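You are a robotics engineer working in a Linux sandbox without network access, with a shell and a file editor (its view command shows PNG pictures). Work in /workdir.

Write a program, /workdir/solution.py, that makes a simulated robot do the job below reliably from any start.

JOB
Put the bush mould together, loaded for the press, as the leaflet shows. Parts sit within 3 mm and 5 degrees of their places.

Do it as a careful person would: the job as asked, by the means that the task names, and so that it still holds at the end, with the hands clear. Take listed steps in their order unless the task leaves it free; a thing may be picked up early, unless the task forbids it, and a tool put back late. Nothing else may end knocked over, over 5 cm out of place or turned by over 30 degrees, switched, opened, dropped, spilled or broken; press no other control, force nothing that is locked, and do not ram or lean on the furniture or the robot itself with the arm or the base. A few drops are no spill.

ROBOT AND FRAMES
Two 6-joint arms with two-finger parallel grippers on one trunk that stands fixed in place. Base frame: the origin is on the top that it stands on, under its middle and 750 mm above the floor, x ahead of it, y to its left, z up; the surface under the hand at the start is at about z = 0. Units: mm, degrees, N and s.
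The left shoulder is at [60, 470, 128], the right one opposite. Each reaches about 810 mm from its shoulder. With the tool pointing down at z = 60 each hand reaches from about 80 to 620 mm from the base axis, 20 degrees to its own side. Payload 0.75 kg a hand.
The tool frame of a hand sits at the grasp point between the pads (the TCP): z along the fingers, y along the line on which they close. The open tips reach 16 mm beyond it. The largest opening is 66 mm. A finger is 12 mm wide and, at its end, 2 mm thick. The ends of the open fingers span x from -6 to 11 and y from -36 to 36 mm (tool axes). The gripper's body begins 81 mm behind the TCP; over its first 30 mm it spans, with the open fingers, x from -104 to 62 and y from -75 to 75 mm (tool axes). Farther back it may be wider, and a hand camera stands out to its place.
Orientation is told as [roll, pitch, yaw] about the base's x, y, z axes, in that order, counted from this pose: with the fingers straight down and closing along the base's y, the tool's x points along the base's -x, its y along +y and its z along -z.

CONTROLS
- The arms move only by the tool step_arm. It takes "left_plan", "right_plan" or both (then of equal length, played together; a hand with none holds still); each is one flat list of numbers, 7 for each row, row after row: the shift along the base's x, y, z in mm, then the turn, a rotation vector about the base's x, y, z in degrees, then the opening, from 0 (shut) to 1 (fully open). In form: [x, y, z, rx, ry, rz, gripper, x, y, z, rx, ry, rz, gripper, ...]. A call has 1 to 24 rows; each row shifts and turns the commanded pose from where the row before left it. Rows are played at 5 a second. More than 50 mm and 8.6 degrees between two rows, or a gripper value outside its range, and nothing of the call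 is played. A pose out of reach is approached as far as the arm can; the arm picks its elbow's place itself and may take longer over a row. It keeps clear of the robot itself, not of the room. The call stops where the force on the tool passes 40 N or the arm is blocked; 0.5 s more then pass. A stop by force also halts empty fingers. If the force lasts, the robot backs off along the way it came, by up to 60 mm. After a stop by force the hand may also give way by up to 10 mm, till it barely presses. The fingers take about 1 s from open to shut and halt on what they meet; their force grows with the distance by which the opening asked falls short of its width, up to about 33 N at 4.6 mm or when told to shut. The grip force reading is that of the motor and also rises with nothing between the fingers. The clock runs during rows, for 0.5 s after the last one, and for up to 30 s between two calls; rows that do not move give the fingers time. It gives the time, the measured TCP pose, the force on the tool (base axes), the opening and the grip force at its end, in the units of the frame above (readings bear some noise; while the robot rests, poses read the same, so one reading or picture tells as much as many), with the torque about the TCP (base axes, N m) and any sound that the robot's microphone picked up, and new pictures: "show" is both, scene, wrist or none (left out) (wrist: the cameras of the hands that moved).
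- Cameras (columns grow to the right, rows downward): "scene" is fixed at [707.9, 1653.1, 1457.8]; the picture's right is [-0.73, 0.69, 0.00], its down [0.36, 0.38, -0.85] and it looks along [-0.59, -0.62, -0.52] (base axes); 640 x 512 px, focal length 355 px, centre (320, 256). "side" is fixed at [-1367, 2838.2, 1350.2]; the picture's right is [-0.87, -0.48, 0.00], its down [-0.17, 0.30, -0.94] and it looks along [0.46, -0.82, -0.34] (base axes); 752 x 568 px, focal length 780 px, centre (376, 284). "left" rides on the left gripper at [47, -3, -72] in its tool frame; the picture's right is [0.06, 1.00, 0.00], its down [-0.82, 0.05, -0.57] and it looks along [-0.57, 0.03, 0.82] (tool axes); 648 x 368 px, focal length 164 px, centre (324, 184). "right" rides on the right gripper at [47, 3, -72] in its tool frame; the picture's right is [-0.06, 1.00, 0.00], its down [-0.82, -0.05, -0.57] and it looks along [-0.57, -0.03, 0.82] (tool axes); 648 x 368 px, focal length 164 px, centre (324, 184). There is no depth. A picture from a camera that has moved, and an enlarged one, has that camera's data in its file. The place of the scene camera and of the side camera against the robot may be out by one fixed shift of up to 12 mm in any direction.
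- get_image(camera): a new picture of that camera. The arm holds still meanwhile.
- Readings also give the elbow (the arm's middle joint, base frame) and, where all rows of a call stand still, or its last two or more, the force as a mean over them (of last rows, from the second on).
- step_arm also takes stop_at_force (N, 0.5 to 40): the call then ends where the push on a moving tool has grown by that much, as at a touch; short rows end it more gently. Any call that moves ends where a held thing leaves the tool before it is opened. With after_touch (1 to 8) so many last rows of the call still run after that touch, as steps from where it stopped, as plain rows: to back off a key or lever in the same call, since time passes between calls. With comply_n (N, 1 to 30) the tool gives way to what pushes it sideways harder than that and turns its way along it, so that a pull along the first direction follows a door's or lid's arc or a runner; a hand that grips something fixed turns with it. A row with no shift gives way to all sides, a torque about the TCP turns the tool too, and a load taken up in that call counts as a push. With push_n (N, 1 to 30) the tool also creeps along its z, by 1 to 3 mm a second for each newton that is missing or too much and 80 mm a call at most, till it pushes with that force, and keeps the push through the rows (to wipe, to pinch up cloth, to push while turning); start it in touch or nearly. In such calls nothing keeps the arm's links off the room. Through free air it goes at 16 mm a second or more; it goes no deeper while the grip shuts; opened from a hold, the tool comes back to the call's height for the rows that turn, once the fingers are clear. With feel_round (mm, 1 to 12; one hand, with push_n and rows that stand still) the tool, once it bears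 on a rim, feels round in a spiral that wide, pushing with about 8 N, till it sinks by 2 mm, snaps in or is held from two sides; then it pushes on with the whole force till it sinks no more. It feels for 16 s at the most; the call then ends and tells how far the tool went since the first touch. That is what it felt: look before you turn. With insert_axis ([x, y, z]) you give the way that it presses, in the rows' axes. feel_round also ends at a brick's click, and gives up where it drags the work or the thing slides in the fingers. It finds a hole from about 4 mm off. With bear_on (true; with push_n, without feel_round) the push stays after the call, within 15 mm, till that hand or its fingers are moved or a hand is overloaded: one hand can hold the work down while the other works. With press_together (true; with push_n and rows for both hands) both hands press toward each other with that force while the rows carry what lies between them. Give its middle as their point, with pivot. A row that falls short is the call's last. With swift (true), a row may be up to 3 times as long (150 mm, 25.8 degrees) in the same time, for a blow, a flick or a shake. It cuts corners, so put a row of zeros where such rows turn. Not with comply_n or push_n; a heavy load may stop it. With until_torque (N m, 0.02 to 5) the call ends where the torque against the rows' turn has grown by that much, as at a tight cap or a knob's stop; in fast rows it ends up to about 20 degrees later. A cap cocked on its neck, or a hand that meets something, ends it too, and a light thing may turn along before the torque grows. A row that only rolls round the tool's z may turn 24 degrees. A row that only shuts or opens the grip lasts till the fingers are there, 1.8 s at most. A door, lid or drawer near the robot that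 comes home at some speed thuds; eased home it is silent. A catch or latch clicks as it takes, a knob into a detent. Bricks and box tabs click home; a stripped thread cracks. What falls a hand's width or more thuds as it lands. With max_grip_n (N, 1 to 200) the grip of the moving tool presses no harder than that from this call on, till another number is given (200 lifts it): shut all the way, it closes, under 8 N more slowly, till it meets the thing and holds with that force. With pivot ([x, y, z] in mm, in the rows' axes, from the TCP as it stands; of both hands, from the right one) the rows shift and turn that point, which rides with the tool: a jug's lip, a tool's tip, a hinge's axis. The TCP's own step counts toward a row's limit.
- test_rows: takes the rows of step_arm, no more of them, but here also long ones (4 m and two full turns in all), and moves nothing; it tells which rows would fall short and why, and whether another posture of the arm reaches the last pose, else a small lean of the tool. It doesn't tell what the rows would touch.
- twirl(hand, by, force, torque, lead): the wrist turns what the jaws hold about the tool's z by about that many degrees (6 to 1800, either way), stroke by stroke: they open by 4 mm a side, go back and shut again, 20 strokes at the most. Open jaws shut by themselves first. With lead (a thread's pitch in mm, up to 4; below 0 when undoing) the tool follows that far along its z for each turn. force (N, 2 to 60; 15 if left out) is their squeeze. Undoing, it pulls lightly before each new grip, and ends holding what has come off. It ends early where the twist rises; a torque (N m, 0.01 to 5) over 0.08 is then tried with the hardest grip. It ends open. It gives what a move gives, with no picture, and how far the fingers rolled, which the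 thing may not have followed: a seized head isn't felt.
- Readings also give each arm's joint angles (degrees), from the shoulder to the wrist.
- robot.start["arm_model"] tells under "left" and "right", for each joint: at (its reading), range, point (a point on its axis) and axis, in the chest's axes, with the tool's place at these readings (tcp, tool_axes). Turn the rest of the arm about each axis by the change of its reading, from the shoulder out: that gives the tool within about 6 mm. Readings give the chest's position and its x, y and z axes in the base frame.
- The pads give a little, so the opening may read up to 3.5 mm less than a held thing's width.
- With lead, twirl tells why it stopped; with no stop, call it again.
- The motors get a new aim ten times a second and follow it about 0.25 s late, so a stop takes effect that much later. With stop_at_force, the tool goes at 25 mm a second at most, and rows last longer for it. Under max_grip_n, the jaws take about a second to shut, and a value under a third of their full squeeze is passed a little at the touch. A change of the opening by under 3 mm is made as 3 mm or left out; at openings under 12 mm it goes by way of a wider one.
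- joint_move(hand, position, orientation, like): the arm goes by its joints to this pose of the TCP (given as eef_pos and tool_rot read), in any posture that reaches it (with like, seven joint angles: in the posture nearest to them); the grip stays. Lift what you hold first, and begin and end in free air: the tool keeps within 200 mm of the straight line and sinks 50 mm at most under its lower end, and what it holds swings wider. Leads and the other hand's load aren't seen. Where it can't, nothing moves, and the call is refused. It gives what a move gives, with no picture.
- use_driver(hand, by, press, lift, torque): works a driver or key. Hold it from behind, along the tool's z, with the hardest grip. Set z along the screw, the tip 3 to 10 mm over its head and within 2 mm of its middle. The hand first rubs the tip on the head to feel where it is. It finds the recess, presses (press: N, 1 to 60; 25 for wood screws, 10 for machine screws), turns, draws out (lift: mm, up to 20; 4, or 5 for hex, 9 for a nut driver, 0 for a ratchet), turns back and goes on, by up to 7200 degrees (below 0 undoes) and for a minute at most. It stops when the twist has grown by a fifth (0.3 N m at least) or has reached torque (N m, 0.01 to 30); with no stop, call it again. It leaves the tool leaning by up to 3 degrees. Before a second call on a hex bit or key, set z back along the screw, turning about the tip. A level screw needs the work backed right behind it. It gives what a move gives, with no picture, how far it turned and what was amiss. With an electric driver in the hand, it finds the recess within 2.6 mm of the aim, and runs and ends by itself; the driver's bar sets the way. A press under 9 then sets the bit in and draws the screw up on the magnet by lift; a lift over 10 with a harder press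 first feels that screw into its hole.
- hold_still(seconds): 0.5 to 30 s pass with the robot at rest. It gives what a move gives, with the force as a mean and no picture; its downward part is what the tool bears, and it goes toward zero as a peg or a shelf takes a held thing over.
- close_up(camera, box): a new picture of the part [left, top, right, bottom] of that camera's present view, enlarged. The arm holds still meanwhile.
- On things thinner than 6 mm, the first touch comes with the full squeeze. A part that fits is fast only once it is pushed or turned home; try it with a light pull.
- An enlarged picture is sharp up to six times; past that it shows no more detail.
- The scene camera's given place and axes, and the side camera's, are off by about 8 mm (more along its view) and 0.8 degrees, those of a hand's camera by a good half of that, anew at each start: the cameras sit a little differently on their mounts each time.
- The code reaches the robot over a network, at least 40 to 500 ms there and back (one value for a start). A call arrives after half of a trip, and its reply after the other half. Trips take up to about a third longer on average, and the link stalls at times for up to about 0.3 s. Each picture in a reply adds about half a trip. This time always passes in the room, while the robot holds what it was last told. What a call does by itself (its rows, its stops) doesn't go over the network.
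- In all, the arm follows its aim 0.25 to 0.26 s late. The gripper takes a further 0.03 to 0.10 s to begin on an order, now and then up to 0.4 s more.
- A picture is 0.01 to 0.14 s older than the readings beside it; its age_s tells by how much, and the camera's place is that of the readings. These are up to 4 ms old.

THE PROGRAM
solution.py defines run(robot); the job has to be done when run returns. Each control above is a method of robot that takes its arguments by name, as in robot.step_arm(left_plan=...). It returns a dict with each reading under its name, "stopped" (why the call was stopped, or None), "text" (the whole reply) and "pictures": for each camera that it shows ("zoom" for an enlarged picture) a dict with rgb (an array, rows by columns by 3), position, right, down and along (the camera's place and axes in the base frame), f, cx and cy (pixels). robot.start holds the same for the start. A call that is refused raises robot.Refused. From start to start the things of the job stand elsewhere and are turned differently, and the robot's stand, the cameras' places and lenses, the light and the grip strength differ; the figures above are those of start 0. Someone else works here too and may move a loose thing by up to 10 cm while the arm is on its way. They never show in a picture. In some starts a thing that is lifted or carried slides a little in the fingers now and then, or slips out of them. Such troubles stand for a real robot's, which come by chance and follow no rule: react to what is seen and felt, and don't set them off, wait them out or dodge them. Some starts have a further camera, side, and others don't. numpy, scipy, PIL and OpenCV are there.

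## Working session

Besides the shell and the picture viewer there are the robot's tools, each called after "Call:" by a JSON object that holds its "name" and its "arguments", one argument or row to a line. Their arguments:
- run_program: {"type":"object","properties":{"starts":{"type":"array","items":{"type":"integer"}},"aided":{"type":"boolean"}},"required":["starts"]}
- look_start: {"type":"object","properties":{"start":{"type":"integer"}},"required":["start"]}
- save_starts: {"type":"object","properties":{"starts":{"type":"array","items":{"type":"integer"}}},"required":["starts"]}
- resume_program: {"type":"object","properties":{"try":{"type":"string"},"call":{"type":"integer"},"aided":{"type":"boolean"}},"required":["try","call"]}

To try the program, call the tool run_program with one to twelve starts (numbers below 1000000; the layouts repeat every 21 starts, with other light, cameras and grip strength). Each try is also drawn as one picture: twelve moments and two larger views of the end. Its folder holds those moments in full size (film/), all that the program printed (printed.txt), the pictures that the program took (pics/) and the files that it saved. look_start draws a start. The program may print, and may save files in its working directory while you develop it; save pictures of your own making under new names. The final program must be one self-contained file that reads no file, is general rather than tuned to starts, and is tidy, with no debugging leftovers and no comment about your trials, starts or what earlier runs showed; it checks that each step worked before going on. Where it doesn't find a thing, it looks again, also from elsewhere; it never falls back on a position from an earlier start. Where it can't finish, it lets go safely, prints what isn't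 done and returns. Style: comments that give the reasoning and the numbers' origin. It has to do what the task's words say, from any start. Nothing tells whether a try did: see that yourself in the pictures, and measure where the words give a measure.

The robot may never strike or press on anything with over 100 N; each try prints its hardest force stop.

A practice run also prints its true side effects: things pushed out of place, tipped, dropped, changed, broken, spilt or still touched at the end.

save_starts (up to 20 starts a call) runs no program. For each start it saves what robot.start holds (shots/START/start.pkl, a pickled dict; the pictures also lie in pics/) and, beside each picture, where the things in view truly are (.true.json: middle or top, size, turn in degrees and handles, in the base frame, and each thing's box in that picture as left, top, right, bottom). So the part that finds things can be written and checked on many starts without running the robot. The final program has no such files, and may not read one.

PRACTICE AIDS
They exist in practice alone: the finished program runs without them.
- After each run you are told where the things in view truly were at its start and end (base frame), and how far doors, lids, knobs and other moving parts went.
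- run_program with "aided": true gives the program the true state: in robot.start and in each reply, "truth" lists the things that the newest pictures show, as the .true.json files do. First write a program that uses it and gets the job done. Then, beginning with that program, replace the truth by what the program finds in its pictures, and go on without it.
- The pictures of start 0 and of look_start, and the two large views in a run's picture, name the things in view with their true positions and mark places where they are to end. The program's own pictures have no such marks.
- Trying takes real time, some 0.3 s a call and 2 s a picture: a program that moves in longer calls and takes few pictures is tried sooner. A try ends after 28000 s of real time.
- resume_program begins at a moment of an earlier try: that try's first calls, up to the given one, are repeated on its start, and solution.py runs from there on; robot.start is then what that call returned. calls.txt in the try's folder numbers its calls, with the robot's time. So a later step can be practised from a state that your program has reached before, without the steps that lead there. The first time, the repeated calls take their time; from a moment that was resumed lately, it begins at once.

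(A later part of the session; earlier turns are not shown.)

```bash
cd /workdir && ls -la . src dev tools runs && wc -l src/* dev/*.py && cat src/00_head.py src/10_geom.py
```

```text
.:
total 40
drwxr-xr-x  9 agent agent 4096 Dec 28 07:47 .
drwxr-xr-x 22 root  root  4096 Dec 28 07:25 ..
drwxr-xr-x  2 agent agent 4096 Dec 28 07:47 dev
drwxr-xr-x  2 agent agent 4096 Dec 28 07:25 pics
drwxr-xr-x  9 agent agent 4096 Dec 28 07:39 runs
drwxr-xr-x 22 agent agent 4096 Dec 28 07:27 shots
-rw-r--r--  1 agent agent 3437 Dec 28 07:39 solution.py
drwxr-xr-x  2 agent agent 4096 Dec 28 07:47 src
drwxr-xr-x  3 agent agent 4096 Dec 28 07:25 start0
drwxr-xr-x  2 agent agent 4096 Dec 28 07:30 tools

dev:
total 100
drwxr-xr-x 2 agent agent  4096 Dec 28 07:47 .
drwxr-xr-x 9 agent agent  4096 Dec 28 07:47 ..
-rw-r--r-- 1 agent agent 28076 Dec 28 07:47 _all.py
-rw-r--r-- 1 agent agent  1395 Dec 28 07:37 an1.py
-rw-r--r-- 1 agent agent  1446 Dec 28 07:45 an10.py
-rw-r--r-- 1 agent agent   582 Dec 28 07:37 an2.py
-rw-r--r-- 1 agent agent  1061 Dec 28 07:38 an3.py
-rw-r--r-- 1 agent agent  1072 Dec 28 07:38 an4.py
-rw-r--r-- 1 agent agent  2744 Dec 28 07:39 an5.py
-rw-r--r-- 1 agent agent  1554 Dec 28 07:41 an6.py
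-rw-r--r-- 1 agent agent  1388 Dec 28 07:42 an7.py
-rw-r--r-- 1 agent agent  1053 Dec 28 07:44 an8.py
-rw-r--r-- 1 agent agent  2474 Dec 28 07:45 an9.py
-rw-r--r-- 1 agent agent  2518 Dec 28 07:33 exp_head.py
-rw-r--r-- 1 agent agent  2960 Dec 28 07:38 fit0.py
-rw-r--r-- 1 agent agent   791 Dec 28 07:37 lib0.py
-rw-r--r-- 1 agent agent  1131 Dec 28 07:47 offline.py
-rw-r--r-- 1 agent agent   321 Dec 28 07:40 show.py
-rw-r--r-- 1 agent agent  1825 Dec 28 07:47 t1.py

runs:
total 36
drwxr-xr-x 9 agent agent 4096 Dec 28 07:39 .
drwxr-xr-x 9 agent agent 4096 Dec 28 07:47 ..
drwxr-xr-x 4 agent agent 4096 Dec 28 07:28 002_start0
drwxr-xr-x 4 agent agent 4096 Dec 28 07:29 003_start0
drwxr-xr-x 4 agent agent 4096 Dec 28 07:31 004_start0
drwxr-xr-x 4 agent agent 4096 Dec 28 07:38 005_start1
drwxr-xr-x 4 agent agent 4096 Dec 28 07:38 005_start3
drwxr-xr-x 4 agent agent 4096 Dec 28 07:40 006_start1
drwxr-xr-x 4 agent agent 4096 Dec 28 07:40 006_start3

src:
total 48
drwxr-xr-x 2 agent agent  4096 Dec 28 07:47 .
drwxr-xr-x 9 agent agent  4096 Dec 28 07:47 ..
-rw-r--r-- 1 agent agent   228 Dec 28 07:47 00_head.py
-rw-r--r-- 1 agent agent  9030 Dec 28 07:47 10_geom.py
-rw-r--r-- 1 agent agent  5548 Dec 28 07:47 20_vision.py
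-rw-r--r-- 1 agent agent 13270 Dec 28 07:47 30_arm.py

tools:
total 16
drwxr-xr-x 2 agent agent 4096 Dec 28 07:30 .
drwxr-xr-x 9 agent agent 4096 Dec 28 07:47 ..
-rw-r--r-- 1 agent agent 1677 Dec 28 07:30 lay.py
-rw-r--r-- 1 agent agent  774 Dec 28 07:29 mont.py
    9 src/00_head.py
  230 src/10_geom.py
  112 src/20_vision.py
  265 src/30_arm.py
  616 dev/_all.py
   31 dev/an1.py
   23 dev/an10.py
   13 dev/an2.py
   20 dev/an3.py
   20 dev/an4.py
   46 dev/an5.py
   27 dev/an6.py
   24 dev/an7.py
   17 dev/an8.py
   41 dev/an9.py
   46 dev/exp_head.py
   62 dev/fit0.py
   18 dev/lib0.py
   22 dev/offline.py
    6 dev/show.py
   32 dev/t1.py
 1680 total
"""Put the bush mould together as its leaflet shows."""
import itertools

import cv2
import numpy as np
from scipy.optimize import least_squares
from scipy.spatial import ConvexHull
from scipy.spatial.transform import Rotation

# ---------------------------------------------------------------- poses (4 x 4, mm, radians)

DEG = np.pi / 180
UP = np.array([0.0, 0.0, 1.0])
FINGERS_DOWN = np.diag([-1.0, 1.0, -1.0])


class Trouble(Exception):
    """A step didn't work; the message says what was seen or felt."""


def turn(vector):
    return cv2.Rodrigues(np.array(vector, float))[0]


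def pose(R=np.eye(3), p=(0, 0, 0)):
    T = np.eye(4)
    T[:3, :3], T[:3, 3] = R, p
    return T


def flat(x, y, z=0.0, yaw=0.0):
    return pose(turn(yaw * UP), (x, y, z))


def inverse(T):
    return pose(T[:3, :3].T, -T[:3, :3].T @ T[:3, 3])


def apply(T, points):
    return np.asarray(points, float) @ T[:3, :3].T + T[:3, 3]


def nudge(T, x):
    """T turned about its own origin by x[:3] and shifted by x[3:], both in the outer axes."""
    return pose(turn(x[:3]) @ T[:3, :3], T[:3, 3] + x[3:])


def shifted(T, shift):
    return pose(T[:3, :3], T[:3, 3] + shift)


def gap(A, B):
    """The nudge that takes B to A."""
    R = Rotation.from_matrix(A[:3, :3] @ B[:3, :3].T)
    return np.r_[R.as_rotvec(), A[:3, 3] - B[:3, 3]]


def norm(v):
    return float(np.linalg.norm(v))


def unit(v):
    return v / np.maximum(np.linalg.norm(v, axis=-1, keepdims=True), 1e-9)


def yaw_of(T):
    return np.arctan2(T[1, 0], T[0, 0])


def tilt_of(T):
    """Angle between a body's z and the vertical, whichever end is up."""
    return np.arccos(min(1.0, abs(T[2, 2])))


def wrap(angle, period=2 * np.pi):
    return (angle + period / 2) % period - period / 2


def attitude(yaw, lean):
    """Tool axes: the camera looks towards `yaw`, and the fingers lean that way by `lean`."""
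    return turn(yaw * UP) @ turn([0, -lean, 0]) @ FINGERS_DOWN


# ---------------------------------------------------------------- shapes

class Solid:
    """A convex body as half spaces: for lines of sight and for clearances."""

    def __init__(self, corners):
        self.corners = np.array(corners, float)
        planes = np.unique(ConvexHull(self.corners).equations.round(4), axis=0)
        self.normals, self.offsets = planes[:, :3], planes[:, 3]

    def distance(self, points):
        """Never more than the true distance; negative inside."""
        return (points @ self.normals.T + self.offsets).max(-1)

    def hides(self, eye, points, grow):
        start = self.normals @ eye + self.offsets - grow
        slope = (points - eye) @ self.normals.T
        with np.errstate(divide="ignore", invalid="ignore"):
            t = -start / slope
        enter = np.where(slope < 0, t, 0).max(-1)
        leave = np.where(slope >= 0, t, 1).min(-1)
        # A ray counts as free over its last 2 mm, where things rest on each other.
        return enter < np.minimum(leave, 1 - 2 / np.linalg.norm(points - eye, axis=-1))


def cuboid(xs, ys, zs):
    return Solid(list(itertools.product(xs, ys, zs)))


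class Shape:
    """What a thing shows as edges in a picture, sampled about every `pitch` mm.

    A sample is a point, the edge's direction there and the outward normals of the two faces
    that meet; it is in view when either face is. Rounded edges move with the eye.
    """

    def __init__(self, pitch):
        self.pitch = pitch
        self.sharp, self.rounded = np.zeros((0, 4, 3)), np.zeros((0, 5, 3))
        self.solids = []

    def _along(self, a, b, *more):
        a, b = np.array(a, float), np.array(b, float)
        count = max(3, int(norm(b - a) / self.pitch))
        points = a + (np.arange(count)[:, None] + 0.5) / count * (b - a)
        return np.stack(np.broadcast_arrays(points, unit(b - a), *map(np.array, more)), 1)

    def line(self, a, b, face, other):
        self.sharp = np.vstack([self.sharp, self._along(a, b, face, other)])

    def fillet(self, a, b, radius, face=(0, 0, 0), other=(0, 0, 0)):
        """A rounded edge round the axis a-b; without faces, both sides of a barrel."""
        for side in (radius, -radius):
            self.rounded = np.vstack([self.rounded, self._along(a, b, face, other, (side, 0, 0))])

    def ring(self, centre, radius, slope=0.0, other=0.0):
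        """A level circle between faces whose normals lie `slope` and `other` out from +z."""
        count = int(np.clip(2 * np.pi * radius / self.pitch, 16, 60))
        a = np.arange(count) * 2 * np.pi / count
        out = np.c_[np.cos(a), np.sin(a), 0 * a]
        faces = [np.sin(s) * out + np.cos(s) * UP for s in (slope, other)]
        self.sharp = np.vstack([self.sharp, np.stack(
            [np.array(centre) + radius * out, np.cross(UP, out), *faces], 1)])

    def box(self, length, width, low, high, foot=True):
        corners = np.array([(1, 1, 0), (1, -1, 0), (-1, -1, 0), (-1, 1, 0)]) * [length / 2, width / 2, 0]
        faces = np.array([(1, 0, 0), (0, -1, 0), (-1, 0, 0), (0, 1, 0)], float)
        for i in range(4):
            a, b = corners[i], corners[(i + 1) % 4]
            self.line(a + high * UP, b + high * UP, UP, faces[i])
            self.line(a + low * UP, a + high * UP, faces[i], faces[i - 1])
            if foot:
                self.line(a + low * UP, b + low * UP, -UP, faces[i])
        self.solids.append(cuboid((-length / 2, length / 2), (-width / 2, width / 2), (low, high)))

    def edges(self, eye):
        """Points and directions of the edges that face `eye` (in the thing's own frame)."""
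        s, r = self.sharp, self.rounded
        sight = unit(eye - s[:, 0])
        facing = np.maximum((sight * s[:, 2]).sum(1), (sight * s[:, 3]).sum(1)) > 0.05
        out = unit(np.cross(r[:, 1], eye - r[:, 0])) * np.sign(r[:, 4, :1])
        radius = np.abs(r[:, 4, :1])
        # Seen from a finite distance the outline lies a little towards the eye.
        across = np.cross(np.cross(r[:, 1], eye - r[:, 0]), r[:, 1])
        out = unit(out + radius * across / (across ** 2).sum(1, keepdims=True))
        outline = np.minimum((out * r[:, 2]).sum(1), (out * r[:, 3]).sum(1)) >= 0
        return (np.vstack([s[facing, 0], (r[:, 0] + radius * out)[outline]]),
                np.vstack([s[facing, 1], r[outline, 1]]))

    def corners(self):
        return np.vstack([solid.corners for solid in self.solids])


def turned_shape(diameter, length, chamfer, bore=None):
    """A pin or sleeve along z about its middle, the same at both ends."""
    shape, r, h = Shape(max(1.0, length / 40)), diameter / 2, length / 2
    for end, slopes in ((1, (0, 45 * DEG, 90 * DEG)), (-1, (180 * DEG, 135 * DEG, 90 * DEG))):
        shape.ring((0, 0, end * h), r - chamfer, slopes[0], slopes[1])
        shape.ring((0, 0, end * (h - chamfer)), r, slopes[1], slopes[2])
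        if bore:
            shape.ring((0, 0, end * h), bore / 2, slopes[0], slopes[0])
    shape.fillet((0, 0, chamfer - h), (0, 0, h - chamfer), r)
    shape.solids.append(Solid([(r * np.cos(a), r * np.sin(a), z)
                               for a in np.arange(12) * 30 * DEG for z in (-h, h)]))
    return shape


def plate_shape(length, width, low, high, holes):
    shape = Shape(3.0)
    shape.box(length, width, low, high)
    shape.pitch = 1.8
    for x, diameter in holes:
        shape.ring((x, 0, high), diameter / 2)
    return shape


def slab_shape(size, radius):
    """A block with rounded edges, about its middle."""
    shape, half = Shape(1.5), np.array(size) / 2
    for i, j, k in ((0, 1, 2), (1, 2, 0), (2, 0, 1)):
        for a, b in itertools.product((-1, 1), repeat=2):
            along, face, other = np.eye(3)[i], a * np.eye(3)[j], b * np.eye(3)[k]
            middle, reach = (face + other) * (half - radius), along * (half - radius)
            shape.fillet(middle - reach, middle + reach, radius, face, other)
    shape.solids.append(cuboid(*zip(-half, half)))
    return shape


# ---------------------------------------------------------------- the gripper, in the tool frame

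MAX_OPENING = 66.0
TIP = np.array([2.9, 0.0, 14.9])    # middle between the fingertips, triangulated from pictures
# A finger's sections as (z, half width, inner y, outer y), y counted from its tip's inner face;
# measured in side views taken by the other hand.
FINGER_SECTIONS = np.array([(16, 6, 0, 2.5), (-4, 12, 1, 11), (-24, 20, 2.5, 21),
                            (-44, 29, 3.5, 25), (-58, 29, 4, 25), (-75, 21, 4, 25)])
FINGER = Solid([(TIP[0] + side * half, y, z) for z, half, inner, outer in FINGER_SECTIONS
                for side in (-1, 1) for y in (inner, outer)])


def finger_frames(opening):
    """Where FINGER sits in the tool frame, and its mirror image."""
    return [pose(np.diag([1.0, side, 1.0]), (0, side * opening / 2, 0)) for side in (1, -1)]


def fingertips_shape(opening):
    """The outline of both fingertips as the hand's own camera sees it."""
    shape = Shape(1.0)
    outline = np.array([(-10.66, 2.31, -10), (-2.12, 0, 14.9), (7.92, 0, 14.9),
                        (7.92, 1.52, 14.9), (12.83, 12.71, -10)])
    for frame in finger_frames(opening):
        points = apply(frame, outline)
        for i in (0, 1, 3):
            shape.line(points[i], points[i + 1], -UP, -UP)
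    return shape
```

```bash
cd /workdir && cat src/20_vision.py src/30_arm.py
```

```text
# ---------------------------------------------------------------- pictures

WIDTH, HEIGHT, FOCAL = 648, 368, 163.5      # a hand camera's whole picture
FAINT = 2.5     # grey levels a pixel: an edge this steep counts half (grain is about 0.7)


class View:
    """One picture with the arm's state. Its camera pose follows the arm's calibration."""

    def __init__(self, arm, picture):
        self.arm, self.q, self.opening = arm, arm.q.copy(), arm.opening
        self.f, self.centre = picture["f"], np.array([picture["cx"], picture["cy"]]) - 0.5
        self.rgb = np.asarray(picture["rgb"])
        self.smooth = cv2.GaussianBlur(self.rgb.astype(np.float32), (0, 0), 0.7)
        self.update()

    def update(self):
        self.tool = self.arm.tool(self.q)
        self.camera = self.tool @ self.arm.mount

    def pixels(self, local):
        return local[..., :2] / np.maximum(local[..., 2:], 1.0) * self.f + self.centre

    def project(self, points):
        return self.pixels(apply(inverse(self.camera), points))

    def sees(self, points, others=()):
        """Which points lie in the picture and behind neither a finger nor one of `others`."""
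        uv, eye = self.project(points), self.camera[:3, 3]
        free = ((uv > 2) & (uv < (WIDTH - 3, HEIGHT - 3))).all(-1)
        blockers = [(FINGER, self.tool @ frame, 0.3) for frame in finger_frames(self.opening)]
        blockers += [(solid, body.T, 0.3) for body in others for solid in body.shape.solids]
        for solid, T, grow in blockers:
            back = inverse(T)
            free[free] = ~solid.hides(apply(back, eye), apply(back, points[free]), grow)
        return free

    def samples(self, shape, T, others):
        """The edge points of a shape at T that show here, and their normals in the picture."""
        points, along = shape.edges(apply(inverse(T), self.camera[:3, 3]))
        points, along = apply(T, points), along @ T[:3, :3].T
        if others is not None:
            seen = self.sees(points, others)
            points, along = points[seen], along[seen]
        uv = self.project(points)
        normals = unit(self.project(points + 0.1 * along) - uv)[:, ::-1] * (1, -1)
        return points, uv, normals

    def edge_peaks(self, uv, normals, reach):
        """Along each normal: the sub-pixel offsets of the edges and how much each counts."""
        steps = np.arange(-reach - 2, reach + 3)[None, :, None]
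        profile = sum(lookup(self.smooth, (uv + k * normals[:, ::-1] * (1, -1))[:, None]
                             + steps * normals[:, None]) for k in (-1.5, 0, 1.5)) / 3
        slope = np.sqrt(((profile[:, 2:] - profile[:, :-2]) ** 2).mean(2)) / 2
        a, b, c = slope[:, :-2], slope[:, 1:-1], slope[:, 2:]
        peak = (b >= a) & (b > c)
        offsets = np.arange(-reach, reach + 1) + peak * 0.5 * (a - c) / np.minimum(a - 2 * b + c, -1e-6)
        # Sharpening puts weaker echoes beside an edge; they count by their share of it.
        echo = b / np.maximum(cv2.dilate(slope, np.ones((1, 7)))[:, 1:-1], 1e-3)
        return offsets, peak * echo * b ** 2 / (b ** 2 + FAINT ** 2)


def lookup(image, uv):
    uv = uv.astype(np.float32)
    return cv2.remap(image, uv[..., 0], uv[..., 1], cv2.INTER_LINEAR, borderMode=cv2.BORDER_REPLICATE)


class Match:
    """A shape's pose in pictures: `score` is the share of its `count` edge points found."""

    def __init__(self, T, score=0.0, count=0, information=None):
        self.T, self.score, self.count, self.information = T, score, count, information


def fit(shape, T, views, spread, widths=(4, 2.5, 1.5, 1, 1), others=(), prior=None):
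    """Pull a shape from T onto the edges in `views`.

    Each sample is drawn to the edges within about `width` pixels, for ever smaller widths.
    `spread` is how far the pose may be from `prior` (as a nudge; T if none is given).
    """
    prior = T if prior is None else prior
    stiffness = np.diag(1 / np.square(spread)) if np.ndim(spread) == 1 else np.linalg.inv(spread)
    for width in widths:
        rows = []
        for view in views:
            points, uv, normals = view.samples(shape, T, others)
            if len(points):
                local = apply(inverse(view.camera), points)
                pull = np.c_[normals, -(normals * local[:, :2]).sum(1) / local[:, 2]]
                pull = view.f / local[:, 2:] * pull @ view.camera[:3, :3].T
                rows.append((np.c_[np.cross(points - T[:3, 3], pull), pull],
                             *view.edge_peaks(uv, normals, int(2.5 * width) + 1)))
        if not rows:
            return Match(T)
        J, offsets, strength = (np.vstack(column) for column in zip(*rows))
        x, back = np.zeros(6), gap(prior, T)
        for _ in range(3):
            w = strength * np.exp(-0.5 * ((offsets - (J @ x)[:, None]) / width) ** 2)
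            total = w.sum(1)
            # Neighbouring samples share their errors, so four count as one reading.
            weighted = J.T * (total / (total + 0.2)) / (4 * width ** 2)
            information = weighted @ J
            x = np.linalg.solve(information + stiffness,
                                weighted @ ((w * offsets).sum(1) / (total + 1e-9)) + stiffness @ back)
        T = nudge(T, x)
    return Match(T, float(w.max(1).mean()), len(J), information)


def best_fit(shape, starts, views, spread, widths, others=(), prior=None):
    return max((fit(shape, T, views, spread, widths, others, prior) for T in starts),
               key=lambda match: match.score * match.count / (match.count + 20))

# ---------------------------------------------------------------- an arm

JOINTS = [0, 1, 3, 4, 5, 6]         # the third of the seven readings is a dummy
# Half the band in which each joint stays put by friction (measured with 2 mm steps).
FRICTION = np.array([0.15, 0.78, 0.42, 0.15, 0.18, 0.13]) * DEG
# How far off the readings may be: six joint zeros, the camera's mount, the arm's foot.
ERROR_SPREAD = np.r_[np.array([1, 1, 1, 3, 2, 2]) * DEG, [0.4 * DEG] * 3, [4.0] * 3,
                     [0.3 * DEG] * 3, 3.0, 3.0, 1.0]
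REST = 2        # rows without a shift that end a move, as the arm follows 0.25 s late


class Arm:
    """One arm: where its tool truly is, and moves that allow for its joints' friction."""

    def __init__(self, robot, name):
        self.robot, self.name = robot, name
        self.side = 1 if name == "left" else -1
        start, model = robot.start, robot.start["arm_model"][name]
        chest = pose(np.array(start["chest axes"]).T, start["chest position"])
        self.axes = unit(np.array(model["axis"])[JOINTS] @ chest[:3, :3].T)
        self.points = apply(chest, np.array(model["point"])[JOINTS])
        self.zero = np.array(model["at"])[JOINTS] * DEG
        self.limits = np.array(model["range"])[JOINTS].T * DEG
        u, _, v = np.linalg.svd(np.array(model["tool_axes"]).T)
        self.home = chest @ pose(u @ v, model["tcp"])
        self.shoulder = self.points[1]
        self.read(start)
        picture = start["pictures"][name]
        u, _, v = np.linalg.svd(np.array([picture[k] for k in ("right", "down", "along")]).T)
        self.told_mount = inverse(self.home) @ pose(u @ v, picture["position"])
        self.set_errors(np.zeros(18))
        # Rows shift the commanded pose, which no reading tells, so it is kept here.
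        self.aim = self.chain(self.q)[0]
        self.grip = self.opening
        # Command minus reading for each joint: the band's middle and half width, learnt on the way.
        self.band = np.c_[np.zeros(6), FRICTION]
        self.doubt = np.array([np.diag([0.7 * DEG, 0.3 * h]) ** 2 for h in FRICTION])
        self.heading = np.zeros(6)

    # -- kinematics

    def chain(self, q):
        """The tool pose that joint readings q stand for, and its Jacobian as nudges."""
        R, t, axes, points = np.eye(3), np.zeros(3), [], []
        for axis, point, angle in zip(self.axes, self.points, q - self.zero):
            axes.append(R @ axis)
            points.append(R @ point + t)
            R = R @ turn(axis * angle)
            t = points[-1] - R @ point
        T = pose(R, t) @ self.home
        return T, np.c_[axes, np.cross(axes, T[:3, 3] - points)].T

    def set_errors(self, errors):
        self.errors = errors
        self.mount = nudge(self.told_mount, errors[6:12])
        foot = pose(p=self.points[0])
        self.foot = nudge(foot, errors[12:]) @ inverse(foot)

    def tool(self, q=None):
        """Where the tool truly is at readings q (now, if none are given)."""
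        return self.foot @ self.chain((self.q if q is None else q) + self.errors[:6])[0]

    def solve(self, T, seed=None):
        """The readings at which the tool truly is at T, or None if it can't get there."""
        goal = inverse(self.foot) @ T
        q = self.rough(goal) if seed is None else seed + self.errors[:6]
        if q is None:
            return None
        for _ in range(12):
            now, J = self.chain(q)
            miss = gap(goal, now)
            if norm(miss[3:]) < 0.02 and norm(miss[:3]) < 1e-4:
                q = q - self.errors[:6]
                return q if self.slack(q) > 0 else None
            q = q + np.clip(np.linalg.lstsq(J, miss, rcond=None)[0], -0.5, 0.5)
        return None

    def wrist_distance(self, T):
        return norm(apply(T, apply(inverse(self.home), self.points[4])) - self.shoulder)

    def rough(self, T):
        """Elbow-up joint angles for T in closed form, taking the links' offsets as small."""
        wrist = apply(T, apply(inverse(self.home), self.points[4])) - self.shoulder
        upper, fore = self.points[2] - self.shoulder, self.points[4] - self.points[2]
        a, b, c = norm(upper), norm(fore), norm(wrist)
        if not 0.25 * (a + b) < c < a + b - 1:
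            return None

        def rise(v):
            return np.arctan2(v[2], norm(v[:2]))

        lift = rise(wrist) + np.arccos((a * a + c * c - b * b) / (2 * a * c))
        bend = np.arccos((c * c - a * a - b * b) / (2 * a * b))
        q = self.zero.copy()
        q[0] += self.axes[0, 2] * wrap(np.arctan2(wrist[1], wrist[0]) - np.arctan2(fore[1], fore[0]))
        q[1] -= lift - np.arctan2(upper[2], upper[:2] @ unit(fore[:2]))
        q[2] += bend - np.arccos(unit(upper) @ unit(fore))
        for _ in range(6):
            now, J = self.chain(q)
            q[3:] += np.clip(np.linalg.lstsq(J[:3, 3:], gap(T, now)[:3], rcond=None)[0], -0.8, 0.8)
        q[5] = wrap(q[5])
        return q

    def slack(self, q):
        """Degrees left to the nearest joint limit. The elbow keeps 16 degrees of bend: straighter,
        its friction band alone would carry the command out of reach."""
        return min((np.minimum(q - self.limits[0], self.limits[1] - q)).min() / DEG - 4, q[2] / DEG - 16)

    # -- moves

    def read(self, reply):
        """Joint angles from a reply: the angles (0.04 degrees of noise) and the pose (0.15 mm)."""
        name = self.name
        q = np.array(reply[name + "_joint angles"])[JOINTS] * DEG
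        R = Rotation.from_euler("xyz", reply[name + "_tool_rot"], degrees=True).as_matrix()
        T, J = self.chain(q)
        weights = 1 / np.r_[[0.04 * DEG] * 3, [0.15] * 3] ** 2
        miss = gap(pose(R @ FINGERS_DOWN, reply[name + "_eef_pos"]), T)
        self.q = q + np.linalg.solve(J.T * weights @ J + np.eye(6) / (0.04 * DEG) ** 2, J.T * weights @ miss)
        self.opening = reply[name + "_opening"]
        self.force = np.array(reply[name + "_contact_force"])

    def play(self, aims, rest=REST, **options):
        """Send commanded poses as rows; tells why the robot stopped, if it did."""
        rows, aim = [], self.aim
        for new in list(aims) + [aims[-1] if len(aims) else aim] * rest:
            step = gap(new, aim)
            parts = int(max(norm(step[3:]) / 48, norm(step[:3]) / (8.3 * DEG))) + 1
            rows += [np.r_[step[3:] / parts, step[:3] / parts / DEG, self.grip / MAX_OPENING]] * parts
            aim = new
        for i in range(0, len(rows), 24):
            reply = self.robot.step_arm(**{self.name + "_plan": np.ravel(rows[i:i + 24]).tolist()}, **options)
            self.read(reply)
            if reply["stopped"]:
                self.aim = self.chain(self.q)[0]
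                self.doubt[:, 0, 0] += (0.5 * DEG) ** 2
                return reply["stopped"]
        self.aim = aim
        return None

    def follow(self, path, rest=REST, free=True, **options):
        """Take the joints through the readings in `path`, a row each.

        A joint trails its command by the edge of its friction band, so the command leads by
        that much in the direction in which the joint has to go. After a move through `free`
        air, what the joints still trail by corrects the bands.
        """
        begin, last, aims = self.q.copy(), self.q, []
        for q in path:
            moving = np.abs(q - last) > 0.02 * DEG
            self.heading = np.where(moving, np.sign(q - last), self.heading)
            last = np.where(moving, q, last)
            command = q + self.band[:, 0] + self.heading * self.band[:, 1]
            aims.append(self.chain(command)[0])
        stopped = self.play(aims, rest, **options)
        if free and not stopped:
            self.learn(command - self.q, np.abs(self.q - begin).max())
        return stopped

    def learn(self, lag, travel):
        """A Kalman step for each joint's band; the bands drift with the posture."""
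        drift = 0.07 * DEG + min(0.02 * travel, 0.3 * DEG)
        for j in range(6):
            P = self.doubt[j] + np.diag([drift, 0.4 * drift]) ** 2
            H = np.array([1.0, self.heading[j]])
            gain = P @ H / (H @ P @ H + (0.05 * DEG) ** 2)
            self.band[j] += gain * (lag[j] - H @ self.band[j])
            self.doubt[j] = P - np.outer(gain, H @ P)
        self.band[:, 1] = np.clip(self.band[:, 1], 0.3 * FRICTION, 2 * FRICTION)

    def timed(self, corners, pace):
        """Rows along straight joint moves through `corners`: at most `pace` mm or pace / 5
        degrees of the tool to a row, easing in and out."""
        corners = np.array([self.q] + list(corners))
        steps = [gap(self.tool(b), self.tool(a)) for a, b in zip(corners, corners[1:])]
        turns = np.abs(np.diff(corners, axis=0)).max(1) / DEG
        marks = np.r_[0, np.cumsum([max(norm(s[3:]), 5 * t, 1e-6) for s, t in zip(steps, turns)])]
        count = int(marks[-1] / pace) + 3
        speed = np.minimum(1, np.minimum(np.arange(count) + 1, count - np.arange(count) - 0.5) / 2.5)
        at = np.cumsum(speed) / speed.sum() * marks[-1]
        return np.array([np.interp(at, marks, column) for column in corners.T]).T

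    def straight(self, T, start=None, step=6.0):
        """Readings along a straight line of the tool to T, or None if it leaves the reach."""
        q = self.q if start is None else start
        begin, path = self.tool(q), []
        way = gap(T, begin)
        count = int(max(norm(way[3:]), 200 * norm(way[:3])) / step) + 1
        for i in range(1, count + 1):
            q = self.solve(nudge(begin, way * i / count), q)
            if q is None:
                return None
            path.append(q)
        return path

    def settle(self, T, point=TIP, across=0.4, height=1.0, tries=6):
        """Bring the tool to T until `point` (tool frame) is that near its place; gives the miss."""
        goal = self.solve(T, self.q)
        if goal is None:
            raise Trouble("a pose is out of the %s arm's reach" % self.name)
        for attempt in range(tries + 1):
            miss = apply(T, point) - apply(self.tool(), point)
            if attempt == tries or (norm(miss[:2]) < across and abs(miss[2]) < height):
                return miss
            self.follow([goal], rest=1)

    def set_grip(self, opening, rest=0, **options):
        """A row that only works the fingers lasts until they are there."""
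        self.grip = float(np.clip(opening, 0, MAX_OPENING))
        return self.play([self.aim], rest, **options)

    # -- pictures

    def picture(self, points=None, margin=12.0):
        """A picture enlarged on `points` and `margin` mm round them (six times at the most)."""
        if points is None:
            return View(self, self.robot.get_image(camera=self.name)["pictures"][self.name])
        local = apply(inverse(self.tool() @ self.mount), points)
        depth = np.maximum(local[:, 2:], 20)
        uv, edge = local[:, :2] / depth * FOCAL + (WIDTH / 2, HEIGHT / 2), margin * FOCAL / depth
        size = np.array([WIDTH, HEIGHT])
        low, high = np.clip((uv - edge).min(0), 0, size), np.clip((uv + edge).max(0), 0, size)
        half = max(1 / 6, ((high - low) / size).max()) * size / 2
        return self.enlarged(np.clip((low + high) / 2, half, size - half), half)

    def enlarged(self, middle, half):
        box = [int(round(v)) for v in np.r_[middle - half, middle + half]]
        return View(self, self.robot.close_up(camera=self.name, box=box)["pictures"]["zoom"])


def calibrate(arms, sightings, fingertips, base):
    """Fit both arms' errors and the base's pose to what the cameras saw.

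    `sightings` are (view, match) of the mould base and `fingertips` the same of the hands' own
    fingers; each match holds its pose and information relative to the camera.
    """
    def residuals(x):
        for i, arm in enumerate(arms):
            arm.set_errors(x[18 * i:18 * i + 18] * ERROR_SPREAD)
        T = flat(x[36], x[37], base[2, 3], x[38] / 100)
        out = [x[:36]]
        out += [root @ gap(inverse(view.arm.tool(view.q) @ view.arm.mount) @ T, seen)
                for view, seen, root in sightings]
        out += [root @ gap(inverse(view.arm.mount), seen) for view, seen, root in fingertips]
        return np.concatenate(out)

    start = np.r_[np.concatenate([arm.errors / ERROR_SPREAD for arm in arms]), base[:2, 3], 100 * yaw_of(base)]
    result = least_squares(residuals, start, loss="soft_l1", f_scale=2.5, max_nfev=12)
    misfit = residuals(result.x)[36:].reshape(-1, 6)
    return flat(result.x[36], result.x[37], base[2, 3], result.x[38] / 100), np.linalg.norm(misfit, axis=1)


def sighting(view, match):
    """A match relative to its camera, with the root of its information for `calibrate`.

    The readings' own noise (0.2 mm, 0.05 degrees) limits what one picture can tell.
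    """
    to_camera = np.kron(np.eye(2), view.camera[:3, :3].T)
    lever = np.eye(6)
    lever[3:, :3] = np.cross(np.eye(3), match.T[:3, 3] - view.camera[:3, 3]).T
    noise = lever @ np.diag(np.r_[[0.05 * DEG] * 3, [0.2] * 3] ** 2) @ lever.T
    covariance = np.linalg.inv(match.information + 1e-6 * np.eye(6)) + noise
    root = np.linalg.cholesky(np.linalg.inv(to_camera @ covariance @ to_camera.T)).T
    return view, inverse(view.camera) @ match.T, root
```

```bash
cd /workdir && cat dev/offline.py dev/t1.py dev/exp_head.py tools/mont.py; cat solution.py | head -100
```

```text
# load the sources as one module for offline work
import glob,pickle,sys,time,os
_src=''.join(open(f).read() for f in sorted(glob.glob('/workdir/src/[0-8]*.py')))
exec(compile(_src,'/workdir/dev/_all.py','exec'))
open('/workdir/dev/_all.py','w').write(_src)
np.set_printoptions(precision=2,suppress=True,linewidth=200)
class FakeRobot:
    def __init__(s,start): s.start=start
def tile(ims,cols):
    ims=list(ims)
    while len(ims)%cols: ims.append(np.zeros_like(ims[0]))
    return np.vstack([np.hstack(ims[i:i+cols]) for i in range(0,len(ims),cols)])
def show(ims,cols=3,name='/tmp/v.png'): cv2.imwrite(name,tile(ims,cols)[...,::-1])
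def draw(view,shape,T,others=(),im=None,col=None):
    im=view.rgb.copy() if im is None else im
    P,uv,n=view.samples(shape,T,others)
    if len(P)==0: return im
    off,st=view.edge_peaks(uv,n,3);w=(st*np.exp(-.5*off**2)).max(1)
    for p,k in zip(uv,w):
        if 0<=p[0]<647 and 0<=p[1]<367: cv2.circle(im,(int(round(p[0])),int(round(p[1]))),1,col or ((0,255,0) if k>.4 else (255,0,0)),-1)
    return im
def label(im,t): cv2.putText(im,t,(4,16),0,.5,(255,0,255),1,cv2.LINE_AA);return im
from offline import *
BASE=plate_shape(220,90,-12,12,[(-86,16.8),(86,16.8),(47,12.6),(-47,12.6),(0,12.6)])
for run in(1,3):
    D=pickle.load(open(f'runs/005_start{run}/log.pkl','rb'));D2=pickle.load(open(f'runs/006_start{run}/log.pkl','rb'))
    F=pickle.load(open(f'runs/005_start{run}/fits.pkl','rb'))
    rb=FakeRobot(D['start']);arms={n:Arm(rb,n) for n in('left','right')}
    S=[];ims=[]
    for e,o in zip([e for e in D['log'] if e['kind']=='pic'],F['out']):
        a=arms[e['arm']];a.read(e['r']);v=View(a,e['pic'])
        T0=v.camera@o['M']@pose(p=(0,0,-12))
        m=fit(BASE,T0,[v],[.1]*3+[20]*3,(2,1.5,1,1));S.append(sighting(v,m))
        q=a.solve(a.tool());assert np.abs(q-a.q).max()<1e-3,(q,a.q)
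    tips=[]
    for e in D2['log']:
        if e['kind']=='pic' and e['tag']=='ownz' and e['r'][e['arm']+'_opening']>45:
            a=arms[e['arm']];a.read(e['r']);v=View(a,e['pic']);sh=fingertips_shape(a.opening)
            m=best_fit(sh,[v.tool@pose(p=d) for d in itertools.product((-4,4),repeat=3)],[v],[.5*DEG]*3+[5]*3,(16,10,6,4,2.5,1.5,1,1),None,v.tool)
            print(e['arm'],m.score,m.count,gap(inverse(v.tool)@m.T,np.eye(4))/([DEG]*3+[1]*3));tips.append(sighting(v,m))
            ims.append(draw(v,sh,m.T,None))
    t=time.time();B,mis=calibrate(list(arms.values()),S,tips,shifted(F['B'],[0,0,-12]));print(time.time()-t)
    print(B[:3,3],yaw_of(B)/DEG,mis)
    U=np.r_[[DEG]*9,1,1,1,[DEG]*3,1,1,1]
    for a in arms.values(): print(a.errors/U)
    def report():
        E=[]
        for v,seen,root in S:
            v.update();E.append(gap(v.camera@seen,B)/([DEG]*3+[1]*3))
        print('rms',np.sqrt(np.mean(np.square(E),0)),'max',np.abs(E).max(0))
    report()
    for k in(4,6,8):
        B,mis=calibrate(list(arms.values()),S[:k]+S[22:22+k],tips,B);print(k,end=' ');report()
show(ims,2)
import numpy as np, pickle, time, os
from scipy.spatial.transform import Rotation as Rot
R0=np.diag([-1.,1,-1])
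def rmat(rpy): return Rot.from_euler('xyz',rpy,degrees=True).as_matrix()@R0
LOG=[]
def strip(r): return {k:v for k,v in r.items()}
class H:
    def __init__(s,robot,name):
        s.r=robot; s.n=name; s.p=np.array(robot.start[name+"_eef_pos"]); s.R=rmat(robot.start[name+"_tool_rot"]); s.g=1; s.last=robot.start
    def go(s,p,rpy,show=None,still=2,tag='',step=35,**k2):
        p=np.array(p,float); R=rmat(rpy) if np.ndim(rpy)==1 else rpy
        rv=Rot.from_matrix(R@s.R.T).as_rotvec(degrees=True)
        n=int(max(1,np.ceil(np.linalg.norm(p-s.p)/step),np.ceil(np.linalg.norm(rv)/7)))
        row=list((p-s.p)/n)+list(rv/n)+[s.g]
        while n>0:
            k=min(n,24-still); n-=k
            kw={s.n+"_plan":[float(v) for v in row*k+[0,0,0,0,0,0,s.g]*still]}
            if show and n==0: kw["show"]=show
            r=s.r.step_arm(**kw,**k2)
        s.p=p;s.R=R; s.last=r
        LOG.append(dict(kind='move',arm=s.n,p=p.copy(),R=R.copy(),r=strip(r),tag=tag))
        e=np.array(r[s.n+"_eef_pos"])-p
        if r["stopped"] or np.linalg.norm(e)>20:
            print("SHORT",s.n,p,r["text"].split("\n")[-3:],r["stopped"])
            s.p=np.array(r[s.n+"_eef_pos"]); s.R=rmat(r[s.n+"_tool_rot"])
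        return r
    def cam(s):
        R=rmat(s.last[s.n+"_tool_rot"]); p=np.array(s.last[s.n+"_eef_pos"])
        st=s.r.start; Rs=rmat(st[s.n+"_tool_rot"]); ps=np.array(st[s.n+"_eef_pos"]); c=st["pictures"][s.n]
        C=R@Rs.T@np.array([c["right"],c["down"],c["along"]]).T
        return p+R@Rs.T@(c["position"]-ps),C
    def zoom(s,pts,margin=15,tag=''):
        p,C=s.cam(); d=(np.array(pts,float)-p)@C
        uv=d[:,:2]/d[:,2:]*163.5+[324,184]
        lo=np.maximum(uv.min(0)-margin,0); hi=np.minimum(uv.max(0)+margin,[648,368])
        if (hi-lo).min()<10: return None
        r=s.r.close_up(camera=s.n,box=[int(lo[0]),int(lo[1]),int(hi[0]),int(hi[1])])
        LOG.append(dict(kind='pic',arm=s.n,pic=r["pictures"]["zoom"],r=strip(s.last),tag=tag,truth=r.get("truth")))
        return r
def thing(robot,name):
    return [t for t in robot.start["truth"] if t["name"]==name]
def corners(t,z=None):
    a=np.radians(t["yaw"]);c=t["centre"];L,W,Hh=t["size"]
    return np.array([[c[0]+i*L/2*np.cos(a)-j*W/2*np.sin(a),c[1]+i*L/2*np.sin(a)+j*W/2*np.cos(a),t["foot_top_z"][1]] for i in(1,-1) for j in (1,-1)])
def save(robot):
    pickle.dump(dict(start=robot.start,log=LOG),open("log.pkl","wb"))
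import sys
from PIL import Image, ImageDraw
# usage: mont.py out cols [rot] files...
out=sys.argv[1]; cols=int(sys.argv[2]); fs=sys.argv[3:]
rot=False; sc=1.0
while fs[0].startswith('-'):
    if fs[0]=='-r': rot=True
    elif fs[0].startswith('-s'): sc=float(fs[0][2:])
    fs=fs[1:]
ims=[Image.open(f).convert('RGB') for f in fs]
if rot: ims=[i.rotate(180) for i in ims]
if sc!=1: ims=[i.resize((int(i.width*sc),int(i.height*sc)),Image.LANCZOS) for i in ims]
w=max(i.width for i in ims);h=max(i.height for i in ims)
rows=(len(ims)+cols-1)//cols
W=Image.new('RGB',(w*cols,h*rows))
for k,(i,f) in enumerate(zip(ims,fs)):
    W.paste(i,((k%cols)*w,(k//cols)*h))
    ImageDraw.Draw(W).text(((k%cols)*w+3,(k//cols)*h+3),'/'.join(f.split('/')[-3:]),fill=(255,0,255))
W.save(out)
import numpy as np, pickle, time, os
from scipy.spatial.transform import Rotation as Rot
R0=np.diag([-1.,1,-1])
def rmat(rpy): return Rot.from_euler('xyz',rpy,degrees=True).as_matrix()@R0
LOG=[]
def strip(r): return {k:v for k,v in r.items()}
class H:
    def __init__(s,robot,name):
        s.r=robot; s.n=name; s.p=np.array(robot.start[name+"_eef_pos"]); s.R=rmat(robot.start[name+"_tool_rot"]); s.g=1; s.last=robot.start
    def go(s,p,rpy,show=None,still=2,tag='',step=35,**k2):
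        p=np.array(p,float); R=rmat(rpy) if np.ndim(rpy)==1 else rpy
        rv=Rot.from_matrix(R@s.R.T).as_rotvec(degrees=True)
        n=int(max(1,np.ceil(np.linalg.norm(p-s.p)/step),np.ceil(np.linalg.norm(rv)/7)))
        row=list((p-s.p)/n)+list(rv/n)+[s.g]
        while n>0:
            k=min(n,24-still); n-=k
            kw={s.n+"_plan":[float(v) for v in row*k+[0,0,0,0,0,0,s.g]*still]}
            if show and n==0: kw["show"]=show
            r=s.r.step_arm(**kw,**k2)
        s.p=p;s.R=R; s.last=r
        LOG.append(dict(kind='move',arm=s.n,p=p.copy(),R=R.copy(),r=strip(r),tag=tag))
        e=np.array(r[s.n+"_eef_pos"])-p
        if r["stopped"] or np.linalg.norm(e)>20:
            print("SHORT",s.n,p,r["text"].split("\n")[-3:],r["stopped"])
            s.p=np.array(r[s.n+"_eef_pos"]); s.R=rmat(r[s.n+"_tool_rot"])
        return r
    def cam(s):
        R=rmat(s.last[s.n+"_tool_rot"]); p=np.array(s.last[s.n+"_eef_pos"])
        st=s.r.start; Rs=rmat(st[s.n+"_tool_rot"]); ps=np.array(st[s.n+"_eef_pos"]); c=st["pictures"][s.n]
        C=R@Rs.T@np.array([c["right"],c["down"],c["along"]]).T
        return p+R@Rs.T@(c["position"]-ps),C
    def zoom(s,pts,margin=15,tag=''):
        p,C=s.cam(); d=(np.array(pts,float)-p)@C
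        uv=d[:,:2]/d[:,2:]*163.5+[324,184]
        lo=np.maximum(uv.min(0)-margin,0); hi=np.minimum(uv.max(0)+margin,[648,368])
        if (hi-lo).min()<10: return None
        r=s.r.close_up(camera=s.n,box=[int(lo[0]),int(lo[1]),int(hi[0]),int(hi[1])])
        LOG.append(dict(kind='pic',arm=s.n,pic=r["pictures"]["zoom"],r=strip(s.last),tag=tag,truth=r.get("truth")))
        return r
def thing(robot,name):
    return [t for t in robot.start["truth"] if t["name"]==name]
def corners(t,z=None):
    a=np.radians(t["yaw"]);c=t["centre"];L,W,Hh=t["size"]
    return np.array([[c[0]+i*L/2*np.cos(a)-j*W/2*np.sin(a),c[1]+i*L/2*np.sin(a)+j*W/2*np.cos(a),t["foot_top_z"][1]] for i in(1,-1) for j in (1,-1)])
def save(robot):
    pickle.dump(dict(start=robot.start,log=LOG),open("log.pkl","wb"))
def run(robot):
    L=H(robot,"left");R=H(robot,"right")
    R.go([300,-300,230],[0,0,0])
    L.go([280,90,200],[0,0,0])
    R.go([280,-150,230],[0,-70,90])
    def z(): R.zoom([L.p+[i*140,0,j] for i in(-1,1) for j in (-20,220)],5,'other')
    def own(a):
        r=robot.get_image(camera=a.n); LOG.append(dict(kind='pic',arm=a.n,pic=r["pictures"][a.n],r=strip(a.last),tag='own'))
        r=robot.close_up(camera=a.n,box=[236,130,412,230]); LOG.append(dict(kind='pic',arm=a.n,pic=r["pictures"]["zoom"],r=strip(a.last),tag='ownz'))
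    z()
    L.go(L.p,[0,0,90]); z()
    L.go(L.p,[0,0,-90]); z()
    L.g=0.2; L.go(L.p,[0,0,-90],still=8); z()
    R.go([300,-300,230],[0,0,0])
    L.go([250,200,130],[0,25,0]); R.go([200,-300,130],[0,25,0])
    for a in (L,R):
        for g in (1,.75,.5,.25,0):
            a.g=g; a.go(a.p,a.R,still=7); print(g,a.last[a.n+"_opening"],a.last[a.n+"_grasp_force"]); own(a)
    save(robot)
```

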